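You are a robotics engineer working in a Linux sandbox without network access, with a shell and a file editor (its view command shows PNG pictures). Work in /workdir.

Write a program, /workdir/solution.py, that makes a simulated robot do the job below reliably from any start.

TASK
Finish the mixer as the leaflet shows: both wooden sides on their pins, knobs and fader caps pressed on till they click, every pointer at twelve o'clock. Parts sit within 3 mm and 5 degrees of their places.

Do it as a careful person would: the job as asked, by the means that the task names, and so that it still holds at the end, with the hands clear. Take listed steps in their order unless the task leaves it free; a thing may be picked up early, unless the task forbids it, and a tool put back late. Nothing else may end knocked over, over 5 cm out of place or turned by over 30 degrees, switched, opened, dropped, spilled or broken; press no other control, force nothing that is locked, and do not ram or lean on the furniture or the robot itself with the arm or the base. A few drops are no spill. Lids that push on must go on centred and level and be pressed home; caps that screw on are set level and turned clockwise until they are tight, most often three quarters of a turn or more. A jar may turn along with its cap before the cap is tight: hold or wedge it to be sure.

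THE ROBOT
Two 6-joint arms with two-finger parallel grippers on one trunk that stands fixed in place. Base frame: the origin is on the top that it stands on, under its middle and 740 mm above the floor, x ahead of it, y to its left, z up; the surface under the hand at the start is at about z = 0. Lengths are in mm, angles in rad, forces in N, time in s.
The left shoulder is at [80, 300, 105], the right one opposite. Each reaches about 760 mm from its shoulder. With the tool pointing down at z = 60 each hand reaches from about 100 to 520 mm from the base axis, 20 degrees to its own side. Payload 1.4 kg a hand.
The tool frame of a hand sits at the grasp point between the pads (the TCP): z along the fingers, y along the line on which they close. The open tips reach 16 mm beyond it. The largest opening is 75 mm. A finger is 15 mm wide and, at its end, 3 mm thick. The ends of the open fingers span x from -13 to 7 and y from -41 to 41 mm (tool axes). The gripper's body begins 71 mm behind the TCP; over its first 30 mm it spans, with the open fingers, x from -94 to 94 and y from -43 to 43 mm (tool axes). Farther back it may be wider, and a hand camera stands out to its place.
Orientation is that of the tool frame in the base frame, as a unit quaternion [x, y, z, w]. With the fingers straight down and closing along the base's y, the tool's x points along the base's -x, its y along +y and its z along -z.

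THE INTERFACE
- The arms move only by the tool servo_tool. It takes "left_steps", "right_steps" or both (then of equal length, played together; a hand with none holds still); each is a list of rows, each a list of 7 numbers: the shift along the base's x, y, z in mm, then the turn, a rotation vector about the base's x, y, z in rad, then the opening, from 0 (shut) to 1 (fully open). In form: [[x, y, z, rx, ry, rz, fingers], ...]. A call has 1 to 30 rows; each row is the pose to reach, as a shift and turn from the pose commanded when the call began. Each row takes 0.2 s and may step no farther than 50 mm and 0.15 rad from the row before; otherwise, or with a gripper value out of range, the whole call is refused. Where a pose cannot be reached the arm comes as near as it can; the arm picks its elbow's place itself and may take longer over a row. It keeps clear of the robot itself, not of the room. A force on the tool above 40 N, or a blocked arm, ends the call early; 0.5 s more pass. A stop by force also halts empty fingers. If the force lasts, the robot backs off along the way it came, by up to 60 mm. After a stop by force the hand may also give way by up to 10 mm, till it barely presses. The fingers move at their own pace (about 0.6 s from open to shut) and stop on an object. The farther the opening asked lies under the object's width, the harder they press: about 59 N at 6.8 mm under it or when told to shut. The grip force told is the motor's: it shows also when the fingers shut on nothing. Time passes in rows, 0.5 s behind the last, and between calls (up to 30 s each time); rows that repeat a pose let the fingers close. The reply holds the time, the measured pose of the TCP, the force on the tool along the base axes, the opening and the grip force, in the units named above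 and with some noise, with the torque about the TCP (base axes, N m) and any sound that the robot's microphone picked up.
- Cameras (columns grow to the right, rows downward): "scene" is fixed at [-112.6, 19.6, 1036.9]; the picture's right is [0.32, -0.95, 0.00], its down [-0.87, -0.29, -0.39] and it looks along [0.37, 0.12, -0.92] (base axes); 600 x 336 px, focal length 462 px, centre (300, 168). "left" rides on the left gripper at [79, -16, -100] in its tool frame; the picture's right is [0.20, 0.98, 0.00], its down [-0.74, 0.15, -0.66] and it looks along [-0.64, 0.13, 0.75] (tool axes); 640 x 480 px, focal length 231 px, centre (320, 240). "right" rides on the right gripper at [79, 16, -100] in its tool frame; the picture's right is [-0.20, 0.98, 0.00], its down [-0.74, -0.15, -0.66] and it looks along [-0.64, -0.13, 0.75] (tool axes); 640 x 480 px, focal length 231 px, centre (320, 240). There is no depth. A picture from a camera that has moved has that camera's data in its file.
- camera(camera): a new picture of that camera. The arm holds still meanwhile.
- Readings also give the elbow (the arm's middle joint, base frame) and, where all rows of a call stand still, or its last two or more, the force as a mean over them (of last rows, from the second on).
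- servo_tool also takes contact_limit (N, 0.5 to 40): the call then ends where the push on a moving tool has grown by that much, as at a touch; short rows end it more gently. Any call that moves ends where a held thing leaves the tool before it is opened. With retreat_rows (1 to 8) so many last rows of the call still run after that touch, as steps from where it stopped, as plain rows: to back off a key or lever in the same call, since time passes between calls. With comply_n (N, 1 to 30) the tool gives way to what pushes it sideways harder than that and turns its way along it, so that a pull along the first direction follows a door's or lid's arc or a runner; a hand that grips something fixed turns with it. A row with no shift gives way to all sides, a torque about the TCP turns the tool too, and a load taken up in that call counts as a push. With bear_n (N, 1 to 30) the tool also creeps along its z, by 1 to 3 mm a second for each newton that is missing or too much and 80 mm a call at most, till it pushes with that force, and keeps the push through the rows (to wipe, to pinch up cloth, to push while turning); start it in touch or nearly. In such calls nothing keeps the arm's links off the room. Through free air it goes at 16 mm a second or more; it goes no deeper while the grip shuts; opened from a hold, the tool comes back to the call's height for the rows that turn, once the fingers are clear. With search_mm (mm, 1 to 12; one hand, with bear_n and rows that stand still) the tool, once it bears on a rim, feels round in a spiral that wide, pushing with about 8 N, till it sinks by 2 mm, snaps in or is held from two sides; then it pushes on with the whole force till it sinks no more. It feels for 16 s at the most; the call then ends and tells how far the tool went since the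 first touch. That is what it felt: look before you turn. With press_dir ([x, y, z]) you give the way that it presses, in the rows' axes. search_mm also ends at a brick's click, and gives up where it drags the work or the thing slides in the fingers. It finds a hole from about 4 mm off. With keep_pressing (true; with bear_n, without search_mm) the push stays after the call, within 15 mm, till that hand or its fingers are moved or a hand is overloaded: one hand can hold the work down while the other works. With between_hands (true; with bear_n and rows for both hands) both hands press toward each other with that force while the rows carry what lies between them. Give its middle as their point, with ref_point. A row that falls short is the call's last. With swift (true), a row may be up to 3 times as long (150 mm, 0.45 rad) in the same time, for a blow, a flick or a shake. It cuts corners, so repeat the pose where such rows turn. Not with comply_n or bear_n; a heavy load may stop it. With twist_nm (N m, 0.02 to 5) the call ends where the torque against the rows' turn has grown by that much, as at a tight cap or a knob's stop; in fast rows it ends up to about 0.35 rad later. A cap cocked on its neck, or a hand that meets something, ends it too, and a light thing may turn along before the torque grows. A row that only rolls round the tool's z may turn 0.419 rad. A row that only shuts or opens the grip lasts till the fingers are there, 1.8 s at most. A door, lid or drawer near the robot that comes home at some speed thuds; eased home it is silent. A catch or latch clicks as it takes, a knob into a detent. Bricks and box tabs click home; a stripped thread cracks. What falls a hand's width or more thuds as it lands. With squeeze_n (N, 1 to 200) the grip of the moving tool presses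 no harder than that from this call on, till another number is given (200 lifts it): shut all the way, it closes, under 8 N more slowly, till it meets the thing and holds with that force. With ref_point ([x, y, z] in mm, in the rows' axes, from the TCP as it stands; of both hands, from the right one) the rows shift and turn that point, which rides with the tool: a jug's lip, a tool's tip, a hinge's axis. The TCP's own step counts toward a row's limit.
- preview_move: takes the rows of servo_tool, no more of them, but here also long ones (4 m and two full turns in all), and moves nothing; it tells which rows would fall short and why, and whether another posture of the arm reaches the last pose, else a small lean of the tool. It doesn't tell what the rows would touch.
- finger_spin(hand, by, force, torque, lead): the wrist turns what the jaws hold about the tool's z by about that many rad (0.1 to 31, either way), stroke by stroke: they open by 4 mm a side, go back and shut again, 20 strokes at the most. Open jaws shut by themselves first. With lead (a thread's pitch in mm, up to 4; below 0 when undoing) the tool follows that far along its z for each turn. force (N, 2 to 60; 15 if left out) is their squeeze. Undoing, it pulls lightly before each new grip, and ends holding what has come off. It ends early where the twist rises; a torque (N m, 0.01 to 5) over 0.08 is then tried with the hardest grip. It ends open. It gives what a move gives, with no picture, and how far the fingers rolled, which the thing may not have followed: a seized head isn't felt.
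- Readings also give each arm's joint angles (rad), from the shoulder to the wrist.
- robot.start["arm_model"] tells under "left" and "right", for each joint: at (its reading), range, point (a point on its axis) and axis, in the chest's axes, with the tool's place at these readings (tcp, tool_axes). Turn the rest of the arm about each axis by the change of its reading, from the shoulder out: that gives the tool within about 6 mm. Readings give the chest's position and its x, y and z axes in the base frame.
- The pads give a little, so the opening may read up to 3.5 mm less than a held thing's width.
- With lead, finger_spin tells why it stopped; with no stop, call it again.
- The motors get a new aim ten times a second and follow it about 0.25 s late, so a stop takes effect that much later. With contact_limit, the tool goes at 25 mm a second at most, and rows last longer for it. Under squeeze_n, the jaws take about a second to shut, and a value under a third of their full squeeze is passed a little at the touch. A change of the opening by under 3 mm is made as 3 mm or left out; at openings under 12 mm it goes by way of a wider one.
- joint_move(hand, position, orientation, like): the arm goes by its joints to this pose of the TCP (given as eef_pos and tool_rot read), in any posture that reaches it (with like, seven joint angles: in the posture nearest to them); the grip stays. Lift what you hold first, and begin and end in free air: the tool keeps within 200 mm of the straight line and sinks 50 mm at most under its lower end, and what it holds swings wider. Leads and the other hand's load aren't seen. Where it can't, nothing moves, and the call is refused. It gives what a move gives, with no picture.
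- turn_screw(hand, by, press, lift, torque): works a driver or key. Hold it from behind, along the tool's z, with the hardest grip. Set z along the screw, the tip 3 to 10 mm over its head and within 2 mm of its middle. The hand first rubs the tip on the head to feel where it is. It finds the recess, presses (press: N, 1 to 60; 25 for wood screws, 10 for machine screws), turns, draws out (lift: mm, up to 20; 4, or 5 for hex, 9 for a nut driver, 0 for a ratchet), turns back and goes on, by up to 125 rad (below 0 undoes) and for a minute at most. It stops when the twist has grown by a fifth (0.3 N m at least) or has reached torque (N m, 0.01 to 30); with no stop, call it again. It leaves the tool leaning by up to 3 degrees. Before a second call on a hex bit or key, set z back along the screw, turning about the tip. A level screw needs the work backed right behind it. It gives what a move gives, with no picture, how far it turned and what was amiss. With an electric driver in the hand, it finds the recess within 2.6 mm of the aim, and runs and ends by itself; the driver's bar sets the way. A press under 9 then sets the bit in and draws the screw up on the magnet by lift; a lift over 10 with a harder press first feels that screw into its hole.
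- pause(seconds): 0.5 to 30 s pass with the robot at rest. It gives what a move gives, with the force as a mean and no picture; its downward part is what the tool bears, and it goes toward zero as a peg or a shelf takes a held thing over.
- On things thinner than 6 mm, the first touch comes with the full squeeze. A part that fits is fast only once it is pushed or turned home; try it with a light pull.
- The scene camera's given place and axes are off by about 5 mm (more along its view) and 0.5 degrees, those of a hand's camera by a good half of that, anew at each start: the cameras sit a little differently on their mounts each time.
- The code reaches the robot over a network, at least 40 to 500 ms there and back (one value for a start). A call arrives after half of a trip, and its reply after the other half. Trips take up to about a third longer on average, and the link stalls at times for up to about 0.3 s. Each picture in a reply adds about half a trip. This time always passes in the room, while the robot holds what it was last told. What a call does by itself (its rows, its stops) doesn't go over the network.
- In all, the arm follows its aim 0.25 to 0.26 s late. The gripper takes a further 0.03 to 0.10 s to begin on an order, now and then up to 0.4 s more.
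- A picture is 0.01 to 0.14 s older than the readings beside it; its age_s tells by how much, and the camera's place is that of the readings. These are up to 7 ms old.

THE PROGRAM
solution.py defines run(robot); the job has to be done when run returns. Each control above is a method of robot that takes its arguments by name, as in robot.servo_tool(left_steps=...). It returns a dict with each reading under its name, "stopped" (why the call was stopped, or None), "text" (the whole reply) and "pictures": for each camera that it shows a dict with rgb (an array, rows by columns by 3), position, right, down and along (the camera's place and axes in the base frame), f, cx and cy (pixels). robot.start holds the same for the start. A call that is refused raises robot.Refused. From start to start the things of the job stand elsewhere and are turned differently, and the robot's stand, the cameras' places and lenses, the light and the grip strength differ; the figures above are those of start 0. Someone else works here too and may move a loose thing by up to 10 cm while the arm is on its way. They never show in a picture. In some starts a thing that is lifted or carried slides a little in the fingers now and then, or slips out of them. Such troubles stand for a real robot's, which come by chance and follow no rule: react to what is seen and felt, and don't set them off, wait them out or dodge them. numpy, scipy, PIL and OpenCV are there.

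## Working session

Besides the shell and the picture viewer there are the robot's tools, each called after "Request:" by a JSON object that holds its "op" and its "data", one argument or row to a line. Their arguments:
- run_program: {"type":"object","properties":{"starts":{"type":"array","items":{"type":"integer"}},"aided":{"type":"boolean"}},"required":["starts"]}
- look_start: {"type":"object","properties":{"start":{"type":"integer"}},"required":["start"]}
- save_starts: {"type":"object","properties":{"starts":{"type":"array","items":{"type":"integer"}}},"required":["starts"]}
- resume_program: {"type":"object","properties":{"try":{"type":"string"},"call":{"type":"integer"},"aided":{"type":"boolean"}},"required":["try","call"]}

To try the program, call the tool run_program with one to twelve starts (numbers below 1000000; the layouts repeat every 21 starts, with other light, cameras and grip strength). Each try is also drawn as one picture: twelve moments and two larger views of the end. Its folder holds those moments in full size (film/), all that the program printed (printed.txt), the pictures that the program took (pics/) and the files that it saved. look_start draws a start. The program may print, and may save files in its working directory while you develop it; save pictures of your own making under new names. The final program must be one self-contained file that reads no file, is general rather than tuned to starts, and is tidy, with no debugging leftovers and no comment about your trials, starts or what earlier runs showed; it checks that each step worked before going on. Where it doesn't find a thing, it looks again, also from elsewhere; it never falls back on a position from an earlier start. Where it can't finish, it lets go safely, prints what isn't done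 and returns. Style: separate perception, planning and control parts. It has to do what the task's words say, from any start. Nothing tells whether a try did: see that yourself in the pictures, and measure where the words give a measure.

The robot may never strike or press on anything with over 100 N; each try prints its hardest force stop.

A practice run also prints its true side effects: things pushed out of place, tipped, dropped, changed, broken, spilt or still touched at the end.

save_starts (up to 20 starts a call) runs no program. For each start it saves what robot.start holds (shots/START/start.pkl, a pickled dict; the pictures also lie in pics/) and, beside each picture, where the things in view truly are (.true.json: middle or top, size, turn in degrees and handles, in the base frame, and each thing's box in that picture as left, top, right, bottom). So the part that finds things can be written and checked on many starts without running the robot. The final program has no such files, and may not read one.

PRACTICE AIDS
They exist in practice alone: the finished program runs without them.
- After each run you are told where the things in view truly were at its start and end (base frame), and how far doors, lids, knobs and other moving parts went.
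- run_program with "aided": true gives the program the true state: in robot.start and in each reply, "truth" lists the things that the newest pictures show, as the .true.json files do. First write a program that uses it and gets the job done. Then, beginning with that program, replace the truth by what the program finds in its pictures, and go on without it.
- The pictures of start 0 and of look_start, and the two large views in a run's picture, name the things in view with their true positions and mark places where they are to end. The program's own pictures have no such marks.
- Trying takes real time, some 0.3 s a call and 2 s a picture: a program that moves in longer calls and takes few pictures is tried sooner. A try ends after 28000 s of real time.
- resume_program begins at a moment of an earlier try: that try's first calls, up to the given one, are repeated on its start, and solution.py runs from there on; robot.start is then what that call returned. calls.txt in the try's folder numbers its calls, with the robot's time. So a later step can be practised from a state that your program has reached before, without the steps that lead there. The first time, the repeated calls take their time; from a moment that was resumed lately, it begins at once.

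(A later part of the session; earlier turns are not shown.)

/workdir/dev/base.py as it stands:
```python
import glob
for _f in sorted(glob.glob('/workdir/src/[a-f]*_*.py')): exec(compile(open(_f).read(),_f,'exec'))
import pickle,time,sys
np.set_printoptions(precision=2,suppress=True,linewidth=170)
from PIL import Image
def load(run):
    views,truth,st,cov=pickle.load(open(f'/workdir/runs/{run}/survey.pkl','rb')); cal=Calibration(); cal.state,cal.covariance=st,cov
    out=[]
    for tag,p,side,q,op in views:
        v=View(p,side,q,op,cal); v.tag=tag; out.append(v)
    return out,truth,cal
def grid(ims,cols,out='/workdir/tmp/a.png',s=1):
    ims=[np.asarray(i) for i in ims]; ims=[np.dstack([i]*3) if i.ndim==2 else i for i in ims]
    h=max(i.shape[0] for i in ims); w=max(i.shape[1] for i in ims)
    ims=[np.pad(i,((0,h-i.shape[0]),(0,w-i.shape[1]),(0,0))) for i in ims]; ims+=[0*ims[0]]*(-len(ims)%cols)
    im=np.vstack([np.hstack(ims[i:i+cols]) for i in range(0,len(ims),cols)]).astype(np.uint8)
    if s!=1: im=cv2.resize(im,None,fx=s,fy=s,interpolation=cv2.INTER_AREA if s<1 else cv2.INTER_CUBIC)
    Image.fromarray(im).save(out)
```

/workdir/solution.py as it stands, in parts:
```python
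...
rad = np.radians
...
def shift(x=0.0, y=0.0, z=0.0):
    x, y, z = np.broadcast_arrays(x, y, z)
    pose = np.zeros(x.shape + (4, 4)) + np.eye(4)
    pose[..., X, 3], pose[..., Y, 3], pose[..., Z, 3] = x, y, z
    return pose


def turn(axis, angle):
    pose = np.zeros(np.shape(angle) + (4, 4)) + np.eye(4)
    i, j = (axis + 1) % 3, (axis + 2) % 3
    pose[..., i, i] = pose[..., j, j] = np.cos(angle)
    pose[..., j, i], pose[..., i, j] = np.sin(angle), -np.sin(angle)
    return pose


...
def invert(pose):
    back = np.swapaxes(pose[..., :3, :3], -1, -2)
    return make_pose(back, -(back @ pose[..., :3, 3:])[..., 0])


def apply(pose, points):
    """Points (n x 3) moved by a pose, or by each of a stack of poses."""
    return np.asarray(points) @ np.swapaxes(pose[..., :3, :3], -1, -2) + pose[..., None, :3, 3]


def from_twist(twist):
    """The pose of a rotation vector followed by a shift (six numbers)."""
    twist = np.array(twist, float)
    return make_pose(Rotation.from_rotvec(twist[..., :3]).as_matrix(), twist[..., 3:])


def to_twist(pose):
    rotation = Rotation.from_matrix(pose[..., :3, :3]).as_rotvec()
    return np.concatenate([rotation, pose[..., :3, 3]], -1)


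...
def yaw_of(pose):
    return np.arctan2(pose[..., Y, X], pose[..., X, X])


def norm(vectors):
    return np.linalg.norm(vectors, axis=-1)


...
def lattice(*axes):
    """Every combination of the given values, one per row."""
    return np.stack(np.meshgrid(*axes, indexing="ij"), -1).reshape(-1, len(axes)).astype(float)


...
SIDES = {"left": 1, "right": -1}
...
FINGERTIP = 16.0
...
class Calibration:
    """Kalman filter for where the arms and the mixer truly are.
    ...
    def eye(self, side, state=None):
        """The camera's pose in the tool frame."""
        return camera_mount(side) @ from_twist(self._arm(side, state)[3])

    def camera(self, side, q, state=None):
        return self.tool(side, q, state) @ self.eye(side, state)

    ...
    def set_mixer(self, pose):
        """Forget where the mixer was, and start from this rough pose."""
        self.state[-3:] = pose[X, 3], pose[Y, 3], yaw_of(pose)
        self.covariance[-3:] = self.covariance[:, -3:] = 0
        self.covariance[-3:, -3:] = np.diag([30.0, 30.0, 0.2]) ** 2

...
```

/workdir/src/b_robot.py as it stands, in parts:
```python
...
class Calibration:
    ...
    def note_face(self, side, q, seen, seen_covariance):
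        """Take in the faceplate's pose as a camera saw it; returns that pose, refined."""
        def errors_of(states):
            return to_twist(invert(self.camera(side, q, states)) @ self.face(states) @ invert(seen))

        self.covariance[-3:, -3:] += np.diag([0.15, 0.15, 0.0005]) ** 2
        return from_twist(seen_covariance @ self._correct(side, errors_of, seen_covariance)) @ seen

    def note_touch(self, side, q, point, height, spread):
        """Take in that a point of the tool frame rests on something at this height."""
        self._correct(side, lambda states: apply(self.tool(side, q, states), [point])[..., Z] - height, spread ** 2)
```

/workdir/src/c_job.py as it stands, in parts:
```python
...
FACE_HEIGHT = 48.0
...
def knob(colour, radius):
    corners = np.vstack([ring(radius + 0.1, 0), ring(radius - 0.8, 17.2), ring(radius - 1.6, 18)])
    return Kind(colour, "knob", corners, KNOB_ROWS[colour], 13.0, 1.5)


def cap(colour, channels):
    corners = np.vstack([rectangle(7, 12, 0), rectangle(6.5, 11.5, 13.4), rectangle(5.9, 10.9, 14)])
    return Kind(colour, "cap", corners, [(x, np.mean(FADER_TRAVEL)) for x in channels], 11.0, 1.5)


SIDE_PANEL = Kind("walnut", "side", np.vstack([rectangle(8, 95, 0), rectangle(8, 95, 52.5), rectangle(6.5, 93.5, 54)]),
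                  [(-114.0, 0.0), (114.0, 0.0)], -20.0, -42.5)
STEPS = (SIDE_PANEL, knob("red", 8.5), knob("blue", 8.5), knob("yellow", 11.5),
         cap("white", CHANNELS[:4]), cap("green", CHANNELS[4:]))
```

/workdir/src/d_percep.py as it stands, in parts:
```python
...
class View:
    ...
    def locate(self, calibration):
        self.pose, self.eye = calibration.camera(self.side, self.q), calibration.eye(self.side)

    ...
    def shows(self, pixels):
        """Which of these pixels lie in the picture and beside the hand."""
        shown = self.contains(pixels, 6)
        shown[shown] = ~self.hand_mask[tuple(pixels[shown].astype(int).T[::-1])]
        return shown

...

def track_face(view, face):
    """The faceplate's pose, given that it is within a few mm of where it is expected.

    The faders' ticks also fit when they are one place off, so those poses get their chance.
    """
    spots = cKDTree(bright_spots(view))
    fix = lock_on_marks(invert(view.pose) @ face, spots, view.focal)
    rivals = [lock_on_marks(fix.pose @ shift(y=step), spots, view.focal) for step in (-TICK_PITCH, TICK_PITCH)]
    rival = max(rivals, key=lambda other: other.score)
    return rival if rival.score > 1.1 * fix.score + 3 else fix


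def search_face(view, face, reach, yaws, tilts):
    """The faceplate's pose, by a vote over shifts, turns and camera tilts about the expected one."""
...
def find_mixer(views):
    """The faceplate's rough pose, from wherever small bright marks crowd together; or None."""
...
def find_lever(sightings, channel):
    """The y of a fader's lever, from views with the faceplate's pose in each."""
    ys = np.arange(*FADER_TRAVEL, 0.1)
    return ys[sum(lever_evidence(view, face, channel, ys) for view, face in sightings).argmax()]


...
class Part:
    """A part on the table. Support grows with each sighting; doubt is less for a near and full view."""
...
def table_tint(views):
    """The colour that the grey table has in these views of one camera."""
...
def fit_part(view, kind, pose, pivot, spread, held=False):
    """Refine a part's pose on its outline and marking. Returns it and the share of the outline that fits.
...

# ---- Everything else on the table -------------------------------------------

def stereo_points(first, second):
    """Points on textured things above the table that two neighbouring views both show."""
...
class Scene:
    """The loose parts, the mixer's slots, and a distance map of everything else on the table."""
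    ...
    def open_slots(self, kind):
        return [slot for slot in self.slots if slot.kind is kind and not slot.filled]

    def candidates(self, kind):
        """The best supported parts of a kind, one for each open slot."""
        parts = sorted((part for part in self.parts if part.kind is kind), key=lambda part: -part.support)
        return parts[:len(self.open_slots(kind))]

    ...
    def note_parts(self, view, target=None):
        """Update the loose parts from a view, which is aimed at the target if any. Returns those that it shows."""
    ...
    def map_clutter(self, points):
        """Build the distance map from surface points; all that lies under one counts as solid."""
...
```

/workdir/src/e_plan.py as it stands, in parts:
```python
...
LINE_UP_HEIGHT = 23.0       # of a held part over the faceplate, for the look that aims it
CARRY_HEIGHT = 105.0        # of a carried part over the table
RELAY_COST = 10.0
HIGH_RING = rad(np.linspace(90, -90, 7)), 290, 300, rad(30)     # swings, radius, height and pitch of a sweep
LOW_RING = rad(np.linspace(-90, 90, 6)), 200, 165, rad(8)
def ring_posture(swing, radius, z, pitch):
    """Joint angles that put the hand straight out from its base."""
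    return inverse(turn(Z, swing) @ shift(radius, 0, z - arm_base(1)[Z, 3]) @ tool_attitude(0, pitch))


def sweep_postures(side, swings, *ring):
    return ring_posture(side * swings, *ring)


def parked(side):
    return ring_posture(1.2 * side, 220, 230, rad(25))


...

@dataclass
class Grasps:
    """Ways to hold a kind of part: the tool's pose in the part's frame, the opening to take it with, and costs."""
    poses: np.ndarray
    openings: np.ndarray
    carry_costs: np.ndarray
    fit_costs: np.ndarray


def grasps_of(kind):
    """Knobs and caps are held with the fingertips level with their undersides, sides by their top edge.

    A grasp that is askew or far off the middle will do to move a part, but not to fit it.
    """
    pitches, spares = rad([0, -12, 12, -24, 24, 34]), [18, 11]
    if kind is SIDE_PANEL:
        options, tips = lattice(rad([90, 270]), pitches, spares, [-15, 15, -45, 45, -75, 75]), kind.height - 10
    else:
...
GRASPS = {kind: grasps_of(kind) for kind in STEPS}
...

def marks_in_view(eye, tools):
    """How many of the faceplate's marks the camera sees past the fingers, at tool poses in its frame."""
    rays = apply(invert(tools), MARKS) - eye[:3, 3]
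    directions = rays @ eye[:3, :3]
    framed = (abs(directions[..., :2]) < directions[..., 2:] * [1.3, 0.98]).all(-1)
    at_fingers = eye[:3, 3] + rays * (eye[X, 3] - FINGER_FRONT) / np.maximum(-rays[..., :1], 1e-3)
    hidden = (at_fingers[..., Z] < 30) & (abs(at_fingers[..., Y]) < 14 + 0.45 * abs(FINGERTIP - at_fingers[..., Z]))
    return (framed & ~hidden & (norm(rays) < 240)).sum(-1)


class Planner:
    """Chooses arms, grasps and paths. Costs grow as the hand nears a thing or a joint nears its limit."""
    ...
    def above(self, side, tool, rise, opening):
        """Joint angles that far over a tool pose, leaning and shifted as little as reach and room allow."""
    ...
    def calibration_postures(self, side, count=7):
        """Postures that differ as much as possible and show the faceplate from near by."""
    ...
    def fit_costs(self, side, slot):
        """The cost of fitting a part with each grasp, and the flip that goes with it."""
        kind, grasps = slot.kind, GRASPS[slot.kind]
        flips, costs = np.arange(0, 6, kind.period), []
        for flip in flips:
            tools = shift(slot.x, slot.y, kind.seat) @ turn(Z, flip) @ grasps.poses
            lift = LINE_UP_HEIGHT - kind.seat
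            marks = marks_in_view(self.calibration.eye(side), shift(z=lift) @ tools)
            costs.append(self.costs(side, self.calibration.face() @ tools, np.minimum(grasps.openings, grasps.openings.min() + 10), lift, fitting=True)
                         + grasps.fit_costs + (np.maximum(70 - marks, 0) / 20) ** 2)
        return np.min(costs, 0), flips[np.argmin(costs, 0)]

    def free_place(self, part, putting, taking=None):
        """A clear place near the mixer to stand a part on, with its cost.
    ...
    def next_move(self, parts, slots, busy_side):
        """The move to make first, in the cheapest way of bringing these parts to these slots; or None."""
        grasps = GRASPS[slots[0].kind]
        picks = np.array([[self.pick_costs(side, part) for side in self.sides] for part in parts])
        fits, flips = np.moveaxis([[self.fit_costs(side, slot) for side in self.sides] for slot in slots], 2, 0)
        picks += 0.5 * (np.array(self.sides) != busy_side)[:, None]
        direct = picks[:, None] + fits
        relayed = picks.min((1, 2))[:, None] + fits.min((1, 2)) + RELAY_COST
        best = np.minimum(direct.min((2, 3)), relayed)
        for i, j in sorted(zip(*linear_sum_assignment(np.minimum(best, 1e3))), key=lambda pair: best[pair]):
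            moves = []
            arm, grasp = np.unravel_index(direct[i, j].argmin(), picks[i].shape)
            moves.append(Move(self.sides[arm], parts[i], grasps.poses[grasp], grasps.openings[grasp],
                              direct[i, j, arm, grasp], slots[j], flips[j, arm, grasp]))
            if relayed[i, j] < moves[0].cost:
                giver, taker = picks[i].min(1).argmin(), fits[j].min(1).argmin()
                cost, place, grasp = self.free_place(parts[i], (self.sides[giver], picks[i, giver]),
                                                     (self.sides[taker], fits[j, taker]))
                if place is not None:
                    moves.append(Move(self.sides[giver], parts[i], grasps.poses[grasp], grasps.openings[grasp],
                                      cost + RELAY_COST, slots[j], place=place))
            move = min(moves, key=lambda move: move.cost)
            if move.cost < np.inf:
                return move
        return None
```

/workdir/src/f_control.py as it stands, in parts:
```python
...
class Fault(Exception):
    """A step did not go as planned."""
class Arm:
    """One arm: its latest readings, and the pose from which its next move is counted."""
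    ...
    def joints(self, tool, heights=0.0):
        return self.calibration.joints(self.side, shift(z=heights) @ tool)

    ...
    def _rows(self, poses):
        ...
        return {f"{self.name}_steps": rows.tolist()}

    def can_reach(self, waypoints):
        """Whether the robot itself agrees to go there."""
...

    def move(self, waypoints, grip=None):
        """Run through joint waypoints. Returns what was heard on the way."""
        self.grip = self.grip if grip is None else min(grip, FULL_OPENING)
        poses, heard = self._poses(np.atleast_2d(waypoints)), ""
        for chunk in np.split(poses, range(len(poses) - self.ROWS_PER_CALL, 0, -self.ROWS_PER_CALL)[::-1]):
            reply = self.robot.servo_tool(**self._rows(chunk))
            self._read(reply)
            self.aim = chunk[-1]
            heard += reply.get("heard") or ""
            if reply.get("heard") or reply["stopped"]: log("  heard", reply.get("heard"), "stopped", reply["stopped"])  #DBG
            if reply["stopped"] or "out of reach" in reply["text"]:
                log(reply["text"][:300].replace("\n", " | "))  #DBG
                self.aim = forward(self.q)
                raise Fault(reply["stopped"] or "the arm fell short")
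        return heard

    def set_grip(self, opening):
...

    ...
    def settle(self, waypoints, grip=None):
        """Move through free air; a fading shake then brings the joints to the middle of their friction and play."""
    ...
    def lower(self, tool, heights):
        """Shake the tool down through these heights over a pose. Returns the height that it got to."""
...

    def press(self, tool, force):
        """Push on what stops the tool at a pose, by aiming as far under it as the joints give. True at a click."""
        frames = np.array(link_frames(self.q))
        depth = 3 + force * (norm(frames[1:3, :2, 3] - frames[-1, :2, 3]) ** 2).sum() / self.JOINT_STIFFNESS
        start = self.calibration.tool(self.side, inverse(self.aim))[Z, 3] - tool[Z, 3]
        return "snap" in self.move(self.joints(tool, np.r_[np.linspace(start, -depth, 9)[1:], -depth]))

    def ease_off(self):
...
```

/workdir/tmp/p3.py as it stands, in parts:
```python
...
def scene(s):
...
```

```bash
cd /workdir && python3 - <<'E'
p='src/e_plan.py'; s=open(p).read()
old=s[s.index("@dataclass\nclass Move:"):s.index("def marks_in_view")]
s=s.replace(old,'''@dataclass
class Move:
    """One arm takes a part to its slot, or else to a free place on the table from which it can get there."""
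    side: int
    part: Part
    choice: int                 # which of the grasps
    cost: float
    slot: Slot
    flip: float = 0.0           # the part's turn on the slot; symmetric parts go on either way round
    place: np.ndarray = None

    def __post_init__(self):
        self.kind = self.part.kind
        self.grasp, self.opening = GRASPS[self.kind].poses[self.choice], GRASPS[self.kind].openings[self.choice]


''')
s=s.replace('''        grasps = GRASPS[slots[0].kind]
        picks = np.array(''','''        picks = np.array(''')
s=s.replace('''            moves = []
            arm, grasp = np.unravel_index(direct[i, j].argmin(), picks[i].shape)
            moves.append(Move(self.sides[arm], parts[i], grasps.poses[grasp], grasps.openings[grasp],
                              direct[i, j, arm, grasp], slots[j], flips[j, arm, grasp]))
''','''            arm, grasp = np.unravel_index(direct[i, j].argmin(), picks[i].shape)
            moves = [Move(self.sides[arm], parts[i], grasp, direct[i, j, arm, grasp], slots[j], flips[j, arm, grasp])]
''')
s=s.replace('''                    moves.append(Move(self.sides[giver], parts[i], grasps.poses[grasp], grasps.openings[grasp],
                                      cost + RELAY_COST, slots[j], place=place))
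''','''                    moves.append(Move(self.sides[giver], parts[i], grasp, cost + RELAY_COST, slots[j], place=place))
''')
s=s.replace('''            costs.append(self.costs(side, self.calibration.face() @ tools, np.minimum(grasps.openings, grasps.openings.min() + 10), lift, fitting=True)
''','''            costs.append(self.costs(side, self.calibration.face() @ tools, openings, lift, fitting=True)
''')
s=s.replace('''        flips, costs = np.arange(0, 6, kind.period), []
''','''        flips, costs = np.arange(0, 6, kind.period), []
        openings = np.minimum(grasps.openings, grasps.openings.min() + 10)
''')
open(p,'w').write(s)

p='src/c_job.py'; s=open(p).read()
s=s.replace('KNOB_ROWS[colour], 13.0, 1.5)','KNOB_ROWS[colour], 12.5, 1.5)').replace('for x in channels], 11.0, 1.5)','for x in channels], 10.0, 1.5)')
open(p,'w').write(s)

p='src/d_percep.py'; s=open(p).read()
s=s.replace('''# ---- Everything else on the table''','''def fit_standing(view, kind, pose):
    """The exact pose of a part that stands upright near this pose, and the share of its outline that fits."""
    turning, rising = (0.2 if kind.form == "knob" else 0.08), (3 if kind is SIDE_PANEL else 0.01)
    return fit_part(view, kind, pose, pose, [1e-4, 1e-4, turning, 3, 3, rising])


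class Hold:
    """Where a part sits in the fingers, kept relative to the hand's camera."""

    def __init__(self, move, calibration, in_tool):
        self.move, self.kind, self.calibration = move, move.kind, calibration
        self.in_camera = invert(calibration.eye(move.side)) @ in_tool

    @property
    def in_tool(self):
        return self.calibration.eye(self.move.side) @ self.in_camera

    @property
    def points(self):
        return apply(self.in_tool, lattice([-1, 1], np.linspace(-1, 1, 7), [0]) * self.kind.half)

    def _fit(self, view, spread, drops):
        poses = view.pose @ self.in_camera @ shift(z=-np.array(drops))
        fits = [fit_part(view, self.kind, pose, pose, spread, held=True) for pose in poses]
        pose, share = max(fits[0], *((pose, share - 0.1) for pose, share in fits), key=lambda fit: fit[1])
        log("  hold", np.round([f[1] for f in fits], 2), tw(invert(view.pose @ self.in_camera) @ pose))  #DBG
        if share > 0.4:
            self.in_camera = invert(view.pose) @ pose
        return share > 0.4

    def measure(self, view):
        """Find the part right after it was gripped, when its height in the fingers is known."""
        if self.kind is SIDE_PANEL:
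            return self._fit(view, [0.02, 0.003, 0.03, 1.5, 4, 2], [0])
        return self._fit(view, [0.003, 0.003, 0.2 if self.kind.form == "knob" else 0.05, 2.5, 2.5, 0.01], [0])

    def follow(self, view):
        """Find the part again; it may have slid down since."""
        if self.kind is SIDE_PANEL:
            return self._fit(view, [0.02, 0.001, 0.01, 0.2, 2, 2], [0, 4, 8])
        return self._fit(view, [0.003, 0.003, 0.02, 0.2, 0.2, 3], [0, 4, 8])

    def deepen(self, drop):
        """The part proved to hang that much lower. It looks as it did, so it lies farther along the line of sight."""
        sight = apply(self.in_camera, [[0, 0, self.kind.height]])[0]
        self.in_camera = shift(*sight * drop / -(sight @ self.in_camera[:3, Z])) @ self.in_camera


# ---- Everything else on the table''')
open(p,'w').write(s)

p='src/f_control.py'; s=open(p).read()
s=s.replace('''    def press(self''','''    def touch_down(self, tool):
        """Lower the tool toward a pose until it rests on something. Returns at what height over the pose."""
        for heights in ([21, 17, 13, 9, 6, 3, 0, -2, -4], [-6, -8], [-10, -12]):
            height = self.lower(tool, heights)
            if height > heights[-1] + 2:
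                return height
        raise Fault("the table was not felt")

    def press(self''')
s=s.replace('''            reply = self.robot.servo_tool(**self._rows(chunk))
''','''            try:
                reply = self.robot.servo_tool(**self._rows(chunk))
            except self.robot.Refused as refusal:
                raise Fault(str(refusal))
''')
open(p,'w').write(s)
E
cat > src/g_job.py <<'E'


# =============================================================================
# The job
# =============================================================================

NUDGES = ((0, 0), (0, 0), (1.2, 0), (-1.2, 0), (0, 1.2), (0, -1.2), (2.4, 0), (-2.4, 0))    # of each try, tool axes
PRESS_FORCES = (13, 20, 27)


class Job:
    """Surveys the table, then brings the parts to their slots in the leaflet's order."""

    def __init__(self, robot):
        self.calibration = Calibration()
        self.scene = Scene(self.calibration)
        self.planner = Planner(self.scene)
        self.arms = {side: Arm(robot, name, self.calibration) for name, side in SIDES.items()}
        self.arm = self.arms[SIDES["left"]]
        self.hold = None
        self.face_views = []        # (view, the faceplate's pose in its camera's frame)

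    # ---- Getting about ----

    def route(self, goal, opening=None):
        load = self.hold.points if self.hold else np.zeros((0, 3))
        return self.planner.route(self.arm.side, self.arm.q, goal, opening or self.arm.opening, load)

    def climb(self, tool):
        """Waypoints from just over a tool pose up to where the hand and its load can travel."""
        rise = CARRY_HEIGHT - (apply(tool, self.hold.points)[:, Z].min() if self.hold else tool[Z, 3] - FINGERTIP)
        return self.planner.climb(self.arm.side, tool, max(rise, 51), self.arm.opening)

    def park(self):
        self.arm.move(self.route(parked(self.arm.side)))

    def use(self, side):
        if side != self.arm.side:
            self.park()
            self.arm = self.arms[side]

    def view_from(self, q):
        self.arm.settle(self.route(q), grip=0)
        return self.arm.look()

    # ---- Looking ----

    def survey(self):
        """Find the mixer, calibrate the arms on it, and map the parts and the clutter."""
        for arm in self.arms.values():
            arm.move([ring_posture(arm.q[0], *HIGH_RING[1:]), parked(arm.side)], grip=0)
        high, low = {}, {}
        for side, arm in self.arms.items():
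            for views, sweep in ((high, HIGH_RING), (low, LOW_RING)):
                views[side] = []
                for q in sweep_postures(side, *sweep):
                    arm.settle(q)
                    views[side].append(arm.look())
            arm.move(parked(side))
        mixer = find_mixer(sum([*low.values(), *high.values()], []))
        if mixer is None:
            raise Fault("the mixer was not found")
        self.calibration.set_mixer(mixer)
        log("mixer", mixer[:2, 3], np.degrees(yaw_of(mixer)))  #DBG
        self.planner.sides = [side for side in self.arms if self.calibrate(side)]
        if not self.planner.sides:
            raise Fault("no arm could be calibrated")
        sweeps = [views[side] for side in self.planner.sides for views in (high, low)]
        views = sum(sweeps, []) + [view for view, _ in self.face_views if view.side in self.planner.sides]
        for view in views:
            view.locate(self.calibration)
        self.scene.tints = {side: table_tint(low[side]) for side in self.planner.sides}
        for view in views:
            self.scene.note_parts(view)
        self.scene.map_clutter(np.vstack([stereo_points(*pair) for sweep in sweeps for pair in zip(sweep, sweep[1:])]))
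        log("sides", self.planner.sides, "parts", [len(self.scene.candidates(k)) for k in STEPS], len(self.scene.parts))  #DBG

    def calibrate(self, side):
        """Look at the faceplate from many postures. True if enough of the views showed it."""
        fixes = 0
        scores = []  #DBG
        for q in self.planner.calibration_postures(side):
            self.use(side)
            view, face = self.view_from(q), self.calibration.face()
            fix = track_face(view, face)
            if fix.score < 60 or not fixes:
                fix = better_fix(fix, search_face(view, face, 60, rad(np.arange(-10, 11, 2)), rad(np.linspace(-5, 5, 5))))
            scores.append(round(fix.score))  #DBG
            if fix.score > 25:
                self.face_views.append((view, self.calibration.note_face(side, view.q, fix.pose, fix.covariance)))
                fixes += 1
        log("calibrated", side, scores)  #DBG
        return fixes >= 4

    def read_face(self, view):
        """The faceplate's pose in the base frame as this view has it; the mixer may have been moved."""
        face = self.calibration.face()
        fix = better_fix(track_face(view, face), search_face(view, face, 130, rad(np.arange(-45, 46, 3)), [0]))
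        offset = invert(face) @ view.pose @ fix.pose
        log("  face", round(fix.score), tw(offset))  #DBG
        if fix.score < 18:
            raise Fault("the faceplate was not recognised")
        if norm(offset[:2, 3]) > 6 or abs(yaw_of(offset)) > rad(2.5):
            self.calibration.set_mixer(face @ offset)
        seen = self.calibration.note_face(view.side, view.q, fix.pose, fix.covariance)
        view.locate(self.calibration)
        return view.pose @ seen

    def sight(self, part):
        """A view that shows a loose part, which is brought up to date by it."""
        view = self.arm.look()
        if part not in self.scene.note_parts(view, part):
            self.scene.parts = [other for other in self.scene.parts if other is not part]
            raise Fault("it is not where it was seen")
        return view

    def look_around(self, kind):
        """Search the table until enough parts of a kind are known."""
        for sweep in (LOW_RING, None, HIGH_RING):
            for side in sorted(self.planner.sides, key=lambda side: side != self.arm.side):
                self.use(side)
                for q in sweep_postures(side, *sweep) if sweep else self.planner.calibration_postures(side):
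                    self.scene.note_parts(self.view_from(q))
                    if len(self.scene.candidates(kind)) == len(self.scene.open_slots(kind)):
                        return

    def find_levers(self, kind):
        for slot in self.scene.open_slots(kind):
            slot.y = find_lever([(view, view.pose @ seen) for view, seen in self.face_views], slot.x)
        log("levers", [round(slot.y, 1) for slot in self.scene.open_slots(kind)])  #DBG

    # ---- Taking a part ----

    def inspect(self, move):
        """Look at the move's part from above, and plan the move again on what that shows."""
        self.use(move.side)
        hover = self.planner.above(move.side, move.part.pose @ move.grasp, 105, move.opening)
        self.arm.settle(self.route(hover, move.opening), move.opening)
        before = move.part.pose  #DBG
        self.sight(move.part)
        log("  hover", tw(invert(before) @ move.part.pose))  #DBG
        return self.planner.next_move([move.part], [move.slot], move.side)

    def pick(self, move):
        arm, part, kind = self.arm, move.part, move.kind
        planned = part.pose @ move.grasp
        descent = self.climb(planned)[::-1]
        arm.move(self.route(descent[0], move.opening), move.opening)
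        if not arm.can_reach([*descent, arm.joints(planned, -4)]):
            self.planner.setbacks += [(move.side, planned)] * 2
            raise Fault("the robot's body is in the way")
        arm.settle(descent)
        expected = part.pose
        part.pose, share = fit_standing(self.sight(part), kind, part.pose)
        part.pose = part.pose @ turn(Z, np.round(yaw_of(invert(part.pose) @ expected) / kind.period) * kind.period)
        change = invert(expected) @ part.pose
        log("  close", round(share, 2), tw(change))  #DBG
        if norm(change[:2, 3]) > 8 or abs(yaw_of(change)) > rad(20):
            raise Fault("it has moved")
        tool = part.pose @ move.grasp
        height = arm.lower(tool, np.linspace(22, 0, 8)) if kind is SIDE_PANEL else arm.touch_down(tool)
        log("  down", tw(invert(tool) @ arm.tool), "h", round(height, 1))  #DBG
        if height > (4 if kind is SIDE_PANEL else 9):
            self.planner.setbacks.append((move.side, tool))
            raise Fault("the fingers landed on something")
        if kind is not SIDE_PANEL:
            self.calibration.note_touch(arm.side, arm.q, invert(move.grasp)[:3, 3], 0, 1.5)
        arm.set_grip(0)
        log("  grip", arm.opening)  #DBG
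        if not 2 * kind.half[X] - 4 < arm.opening < np.ptp(apply(invert(move.grasp), kind.corners)[:, Y]) + 2.5:
            arm.set_grip(move.opening)
            self.planner.setbacks.append((move.side, tool))
            raise Fault("it was not gripped")
        self.scene.parts.remove(part)
        self.hold = Hold(move, self.calibration, invert(move.grasp))
        arm.move(self.climb(tool))

    def release(self, opening):
        self.arm.set_grip(opening)
        self.hold = None

    def put_down(self, place):
        move, arm = self.hold.move, self.arm
        tool = place @ invert(self.hold.in_tool)
        descent = self.climb(tool)[::-1]
        arm.settle(self.route(descent[0]) + descent)
        height = arm.touch_down(tool)
        log("  put down", place[:2, 3], round(height, 1))  #DBG
        self.release(move.opening)
        self.scene.parts.append(Part(move.kind, place, 4.0, 300.0))
        arm.move(self.climb(tool))

    # ---- Fitting a part ----

    def line_up(self, place):
        """Hover with the part over a place on the faceplate. Returns the tool pose that would put it there."""
        tool = self.calibration.face() @ place @ invert(self.hold.in_tool)
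        for _ in range(3):
            self.arm.settle(self.arm.joints(tool, LINE_UP_HEIGHT))
            view = self.arm.look()
            face = self.read_face(view)
            self.hold.follow(view)
            tool = face @ place @ invert(self.hold.in_tool)
            error = to_twist(invert(shift(z=LINE_UP_HEIGHT) @ tool) @ self.arm.tool)
            log("  lined up", tw(from_twist(error)))  #DBG
            if norm(error[3:5]) < 3.5 and norm(error[:3]) < rad(3):
                return tool
        raise Fault("it could not be lined up")

    def engage(self, slot, place):
        """Start the part on its pins, shaft or lever. Returns the tool pose that puts it level with the faceplate."""
        arm, kind = self.arm, slot.kind
        for nudge in NUDGES:
            tool, start = self.line_up(place) @ shift(*nudge), LINE_UP_HEIGHT
            if kind is SIDE_PANEL:
                start, outward = -12, self.calibration.face()[:3, X] * 2 * np.sign(slot.x)
                if arm.lower(shift(*outward) @ tool, np.linspace(19, start, 9)) > start + 5:
                    log("  caught on the edge")  #DBG
                    continue
            steps = np.r_[np.arange(start - kind.entry - 2, 3.5, -2), 3:-5:-1, -6, -8]
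            miss = arm.lower(tool, kind.entry + steps) - kind.entry
            log("  engage", nudge, round(miss, 1), tw(invert(tool) @ arm.tool)[3:5])  #DBG
            if miss < -4:
                return tool
            if kind is not SIDE_PANEL and abs(miss) > 1:
                self.hold.deepen(miss)
        raise Fault("it would not go on")

    def fit(self, move):
        arm, slot, kind = self.arm, move.slot, move.kind
        if not self.hold.measure(arm.look()):
            raise Fault("it was not seen in the fingers")
        place = shift(slot.x, slot.y) @ turn(Z, move.flip)
        seated = self.calibration.face() @ place @ shift(z=kind.seat) @ invert(self.hold.in_tool)
        arm.move(self.route(self.climb(seated)[-1]))
        seated = shift(z=kind.seat) @ self.engage(slot, place)
        clicked = False
        for force in PRESS_FORCES:
            clicked = arm.press(seated, force)
            log("  press", force, clicked, tw(invert(seated) @ arm.tool), arm.reply[arm.name + "_wrist_force"])  #DBG
            if clicked:
                break
        arm.ease_off()
        log("  eased", tw(invert(seated) @ arm.tool))  #DBG
        if clicked:
            self.calibration.note_touch(arm.side, arm.q, self.hold.in_tool[:3, 3], FACE_HEIGHT + kind.seat, 0.6)
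        self.release(arm.opening + 10)
        slot.filled = True
        arm.settle(arm.joints(seated, [10, 20, 30]))
        view = arm.look()
        face = self.read_face(view)
        self.face_views.append((view, invert(view.pose) @ face))
        home = face @ place @ shift(z=kind.seat)
        pose, share = fit_standing(view, kind, home)
        log("  check", round(share, 2), tw(invert(home) @ pose))  #DBG
        arm.move(self.climb(seated)[1:])

    # ---- The leaflet's steps ----

    def recover(self):
        """Get the hand empty and up in free air."""
        arm = self.arm
        if self.hold and arm.opening < 2 * self.hold.kind.half[X] - 5:
            self.hold = None
        if arm.tool[Z, 3] < 110:
            arm.move(self.climb(arm.tool))
        if self.hold:
            move = self.hold.move
            costs = np.where(np.arange(len(GRASPS[move.kind].poses)) == move.choice, 0, np.inf)
            self.put_down(self.planner.free_place(move.part, (move.side, costs))[1])

    def complete(self, kind):
        """Fill the slots of one kind of part."""
        if kind.form == "cap":
            self.find_levers(kind)
        searches = 0
        for _ in range(3 * len(kind.places) + 6):
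            parts, slots = self.scene.candidates(kind), self.scene.open_slots(kind)
            if not slots:
                return
            try:
                move = self.planner.next_move(parts, slots, self.arm.side) if parts else None
                if move is None:
                    if searches == 2:
                        return
                    searches += 1
                    log("looking around for", kind.name)  #DBG
                    self.look_around(kind)
                    continue
                log(kind.name, describe(move), self.arm.reply["clock"])  #DBG
                move = self.inspect(move)
                if move and move.side == self.arm.side:
                    log("  ->", describe(move))  #DBG
                    self.pick(move)
                    if move.place is None:
                        self.fit(move)
                    else:
                        self.put_down(move.place)
            except Fault as fault:
                print(f"{kind.name}: {fault}")
                self.recover()


def run(robot):
    job = Job(robot)
    start_log(job, robot)  #DBG
    try:
        job.survey()
        for kind in STEPS:
            job.complete(kind)
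        job.park()
    except Fault as fault:
        print(f"Stopped: {fault}")
    finally: end_log(job)  #DBG
    missing = [slot.kind.name for slot in job.scene.slots if not slot.filled]
    print("Not fitted: " + ", ".join(missing) if missing else "The mixer is finished.")
E
python3 - <<'E'
p='/workdir/src/d_percep.py'; s=open(p).read()
s=s.replace('''def track_face(view, face):''','''def better_fix(fix, rival):
    """The first fix, unless the rival is clearly better."""
    return rival if rival.score > 1.1 * fix.score + 3 else fix


def track_face(view, face):''')
s=s.replace('''    rival = max(rivals, key=lambda other: other.score)
    return rival if rival.score > 1.1 * fix.score + 3 else fix
''','''    return better_fix(fix, max(rivals, key=lambda rival: rival.score))
''')
open(p,'w').write(s)
E
cat > dev/log.py <<'E'


import pickle,traceback
np.set_printoptions(precision=1,suppress=True,linewidth=170)
LOG=[]; REC=[]; PICS=[0]
def log(*a):
    t=" ".join(str(x) for x in a); LOG.append(f"{PICS[0]:03d} {t}")
def tw(p): return (to_twist(p)*[57.3,57.3,57.3,1,1,1]).round(1)+0
def describe(m): return f"{'L' if m.side>0 else 'R'} at {m.part.pose[:2,3].round()} pitch {np.degrees(np.arcsin(-m.grasp[Z,X])):.0f} open {m.opening:.0f} cost {m.cost:.1f} slot {m.slot.x:.0f} {'RELAY' if m.place is not None else ''}"
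def start_log(job,robot):
    global print
    pr=print
    def print(*a): log("!!",*a); pr(*a)
    def counted(f):
        def g(**k):
            PICS[0]+=1; return f(**k)
        return g
    class R:
        Refused=robot.Refused; start=robot.start
        servo_tool=staticmethod(counted(robot.servo_tool)); camera=staticmethod(counted(robot.camera)); preview_move=staticmethod(counted(robot.preview_move))
    for a in job.arms.values(): a.robot=R
    look=Arm.look
    def rec(self):
        v=look(self); h=job.hold
        REC.append(dict(call=PICS[0],side=v.side,q=v.q,opening=v.opening,f=v.focal,centre=v.centre,state=job.calibration.state.copy(),hold=None if h is None else (STEPS.index(h.kind),h.in_camera.copy()),
                        parts=[(STEPS.index(p.kind),p.pose,p.support,p.doubt) for p in job.scene.parts],filled=[(s.filled,s.y) for s in job.scene.slots]))
        return v
    Arm.look=rec
def end_log(job):
    log("end",job.arm.reply["clock"],traceback.format_exc()[-1500:])
    open("log.txt","w").write("\n".join(LOG)+"\n")
    pickle.dump(dict(rec=REC,tints=job.scene.tints,cov=job.calibration.covariance,clutter=np.packbits(job.scene.clutter==0),sides=job.planner.sides),open("rec.pkl","wb"))
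E
cat > dev/build.sh <<'E'
#!/bin/bash
cd /workdir
if [ "$1" = final ]; then cat src/[a-g]_*.py | grep -v '#DBG' > solution.py; else cat src/[a-g]_*.py dev/log.py > solution.py; fi
python3 -c "
import solution" && wc -l solution.py
E
chmod +x dev/build.sh; dev/build.sh; python3 -m pyflakes solution.py 2>&1 | head; sed -i 's/^import pickle,time,sys/import pickle,time,sys\nlog=lambda *a:None\ntw=lambda p:(to_twist(p)*[57.3,57.3,57.3,1,1,1]).round(1)+0/' dev/base.py; time python3 tmp/p3.py 20 0
```

```text
1656 solution.py
python3.13: No module named pyflakes
  tight red knob 2 0 [14.  9.  7.  5.  6.  4.  4.  2.  7. 19. 31. 39. 40. 26.] [ 1.28  0.42  1.34  1.45 -0.01 -1.24] [ 1.32 -0.58  2.23  1.34 -0.14 -0.73]
20 [1, -1] 7s vias 3 gap 2: rR10/12
0 [1, -1] 6s vias 0 gap 24: bR6/24 gL9
real	0m13.629s
user	0m13.596s
sys	0m0.228s
```

Request:
{"op": "run_program", "data": {
  "starts": [0,13]
}}

```text
start 0: the program ran to its end; ended at 1095 s after 533 calls; force stops 0; side effects: none; picture: runs/017_start0/film.png
truly, at the start (base frame, mm): mixer middle [351.0, 87.0, 31.0], turned -89.0 degrees; walnut side panel middle [294.0, 243.0, 27.0], turned -90.0 degrees; walnut side panel middle [197.0, -29.0, 27.0], turned -175.0 degrees; red mixer knob middle [276.0, 321.0, 9.0], turned 143.0 degrees; red mixer knob middle [265.0, -239.0, 9.0], turned 38.0 degrees; red mixer knob middle [419.0, 375.0, 9.0], turned 169.0 degrees; red mixer knob middle [124.0, -181.0, 9.0], turned 9.0 degrees; blue mixer knob middle [339.0, 361.0, 9.0], turned -157.0 degrees; blue mixer knob middle [462.0, -94.0, 9.0], turned -134.0 degrees; blue mixer knob middle [332.0, -238.0, 9.0], turned 19.0 degrees; blue mixer knob middle [371.0, 314.0, 9.0], turned 164.0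 degrees; yellow mixer knob middle [276.0, -102.0, 9.0], turned -39.0 degrees; white fader cap middle [185.0, 433.0, 7.0], turned 145.0 degrees; white fader cap middle [392.0, -222.0, 7.0], turned 157.0 degrees; white fader cap middle [167.0, 240.0, 7.0], turned -101.0 degrees; white fader cap middle [403.0, -101.0, 7.0], turned 80.0 degrees
truly, at the end (base frame, mm): mixer middle [351.0, 87.0, 31.0], turned -89.0 degrees; walnut side panel middle [208.0, 193.0, 27.0], turned 149.0 degrees; walnut side panel middle [197.0, -29.0, 27.0], turned -175.0 degrees; red mixer knob middle [420.0, 51.0, 59.0], turned -88.0 degrees; red mixer knob middle [419.0, 91.0, 59.0], turned -88.0 degrees; red mixer knob middle [417.0, 171.0, 59.0], turned -88.0 degrees; red mixer knob middle [418.0, 131.0, 59.0], turned -87.0 degrees; blue mixer knob middle [376.0, 130.0, 59.0], turned -89.0 degrees; blue mixer knob middle [375.0, 170.0, 59.0], turned -66.0 degrees; blue mixer knob middle [378.0, 50.0, 59.0], turned -89.0 degrees; blue mixer knob middle [377.0, 90.0, 59.0], turned -89.0 degrees; yellow mixer knob middle [400.0, 8.0, 59.0], turned -88.0 degrees; white fader cap middle [295.0, 128.0, 57.0], turned 92.0 degrees; white fader cap middle [319.0, 168.0, 57.0], turned -88.0 degrees; white fader cap middle [290.0, 48.0, 57.0], turned 90.0 degrees; green fader cap middle [317.0, 6.0, 57.0], turned 92.0 degrees
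walnut side: it has moved
walnut side: it has moved
walnut side: it has moved
walnut side: it would not go on
walnut side: it is not where it was seen
walnut side: it is not where it was seen
walnut side: it has moved
walnut side: it has moved
walnut side: it is not where it was seen
walnut side: it is not where it was seen
white cap: it is not where it was seen
white cap: the arm fell short
Not fitted: walnut side, walnut side, white cap

start 13: the program ran to its end; ended at 784 s after 384 calls; force stops 0; side effects: none; picture: runs/017_start13/film.png
truly, at the start (base frame, mm): mixer middle [281.0, -14.0, 31.0], turned -84.0 degrees; walnut side panel middle [326.0, 150.0, 27.0], turned -88.0 degrees; walnut side panel middle [296.0, -181.0, 27.0], turned -88.0 degrees; red mixer knob middle [198.0, 171.0, 9.0], turned -165.0 degrees; red mixer knob middle [296.0, -292.0, 9.0], turned -104.0 degrees; red mixer knob middle [402.0, 292.0, 9.0], turned -167.0 degrees; red mixer knob middle [88.0, -105.0, 9.0], turned 160.0 degrees; blue mixer knob middle [195.0, 225.0, 9.0], turned 72.0 degrees; blue mixer knob middle [377.0, -222.0, 9.0], turned -49.0 degrees; blue mixer knob middle [245.0, -312.0, 9.0], turned 23.0 degrees; blue mixer knob middle [461.0, 218.0, 9.0], turned -176.0 degrees; yellow mixer knob middle [298.0, -243.0, 9.0], turned -48.0 degrees; white fader cap middle [237.0, 240.0, 7.0], turned 162.0 degrees; white fader cap middle [386.0, -353.0, 7.0], turned 158.0 degrees; white fader cap middle [398.0, 211.0, 7.0], turned 37.0 degrees; white fader cap middle [341.0, -294.0, 7.0], turned -23.0 degrees
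truly, at the end (base frame, mm): mixer middle [281.0, -14.0, 31.0], turned -84.0 degrees; walnut side panel middle [326.0, 150.0, 27.0], turned -88.0 degrees; walnut side panel middle [296.0, -181.0, 27.0], turned -88.0 degrees; red mixer knob middle [198.0, 171.0, 9.0], turned -165.0 degrees; red mixer knob middle [296.0, -292.0, 9.0], turned -104.0 degrees; red mixer knob middle [402.0, 292.0, 9.0], turned -167.0 degrees; red mixer knob middle [88.0, -105.0, 9.0], turned 160.0 degrees; blue mixer knob middle [302.0, 31.0, 59.0], turned -86.0 degrees; blue mixer knob middle [306.0, -9.0, 59.0], turned -83.0 degrees; blue mixer knob middle [298.0, 70.0, 59.0], turned -84.0 degrees; blue mixer knob middle [310.0, -49.0, 59.0], turned -85.0 degrees; yellow mixer knob middle [335.0, -89.0, 59.0], turned -85.0 degrees; white fader cap middle [237.0, 240.0, 7.0], turned 162.0 degrees; white fader cap middle [386.0, -353.0, 7.0], turned 158.0 degrees; white fader cap middle [222.0, 22.0, 57.0], turned -84.0 degrees; white fader cap middle [341.0, -294.0, 7.0], turned -23.0 degrees
walnut side: it is not where it was seen
walnut side: it is not where it was seen
walnut side: it is not where it was seen
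walnut side: it has moved
walnut side: it has moved
walnut side: it has moved
walnut side: it is not where it was seen
red knob: the arm fell short
red knob: the arm fell short
red knob: the arm fell short
red knob: the arm fell short
red knob: the arm fell short
red knob: the arm fell short
red knob: the arm fell short
red knob: the arm fell short
red knob: the arm fell short
red knob: the arm fell short
red knob: the arm fell short
red knob: the arm fell short
red knob: the arm fell short
red knob: the arm fell short
red knob: the arm fell short
red knob: the arm fell short
red knob: the arm fell short
red knob: the arm fell short
blue knob: it is not where it was seen
blue knob: the robot's body is in the way
blue knob: the robot's body is in the way
white cap: it is not where it was seen
white cap: it is not where it was seen
white cap: it is not where it was seen
white cap: it is not where it was seen
white cap: it is not where it was seen
Not fitted: walnut side, walnut side, red knob, red knob, red knob, red knob, white cap, white cap, white cap
```

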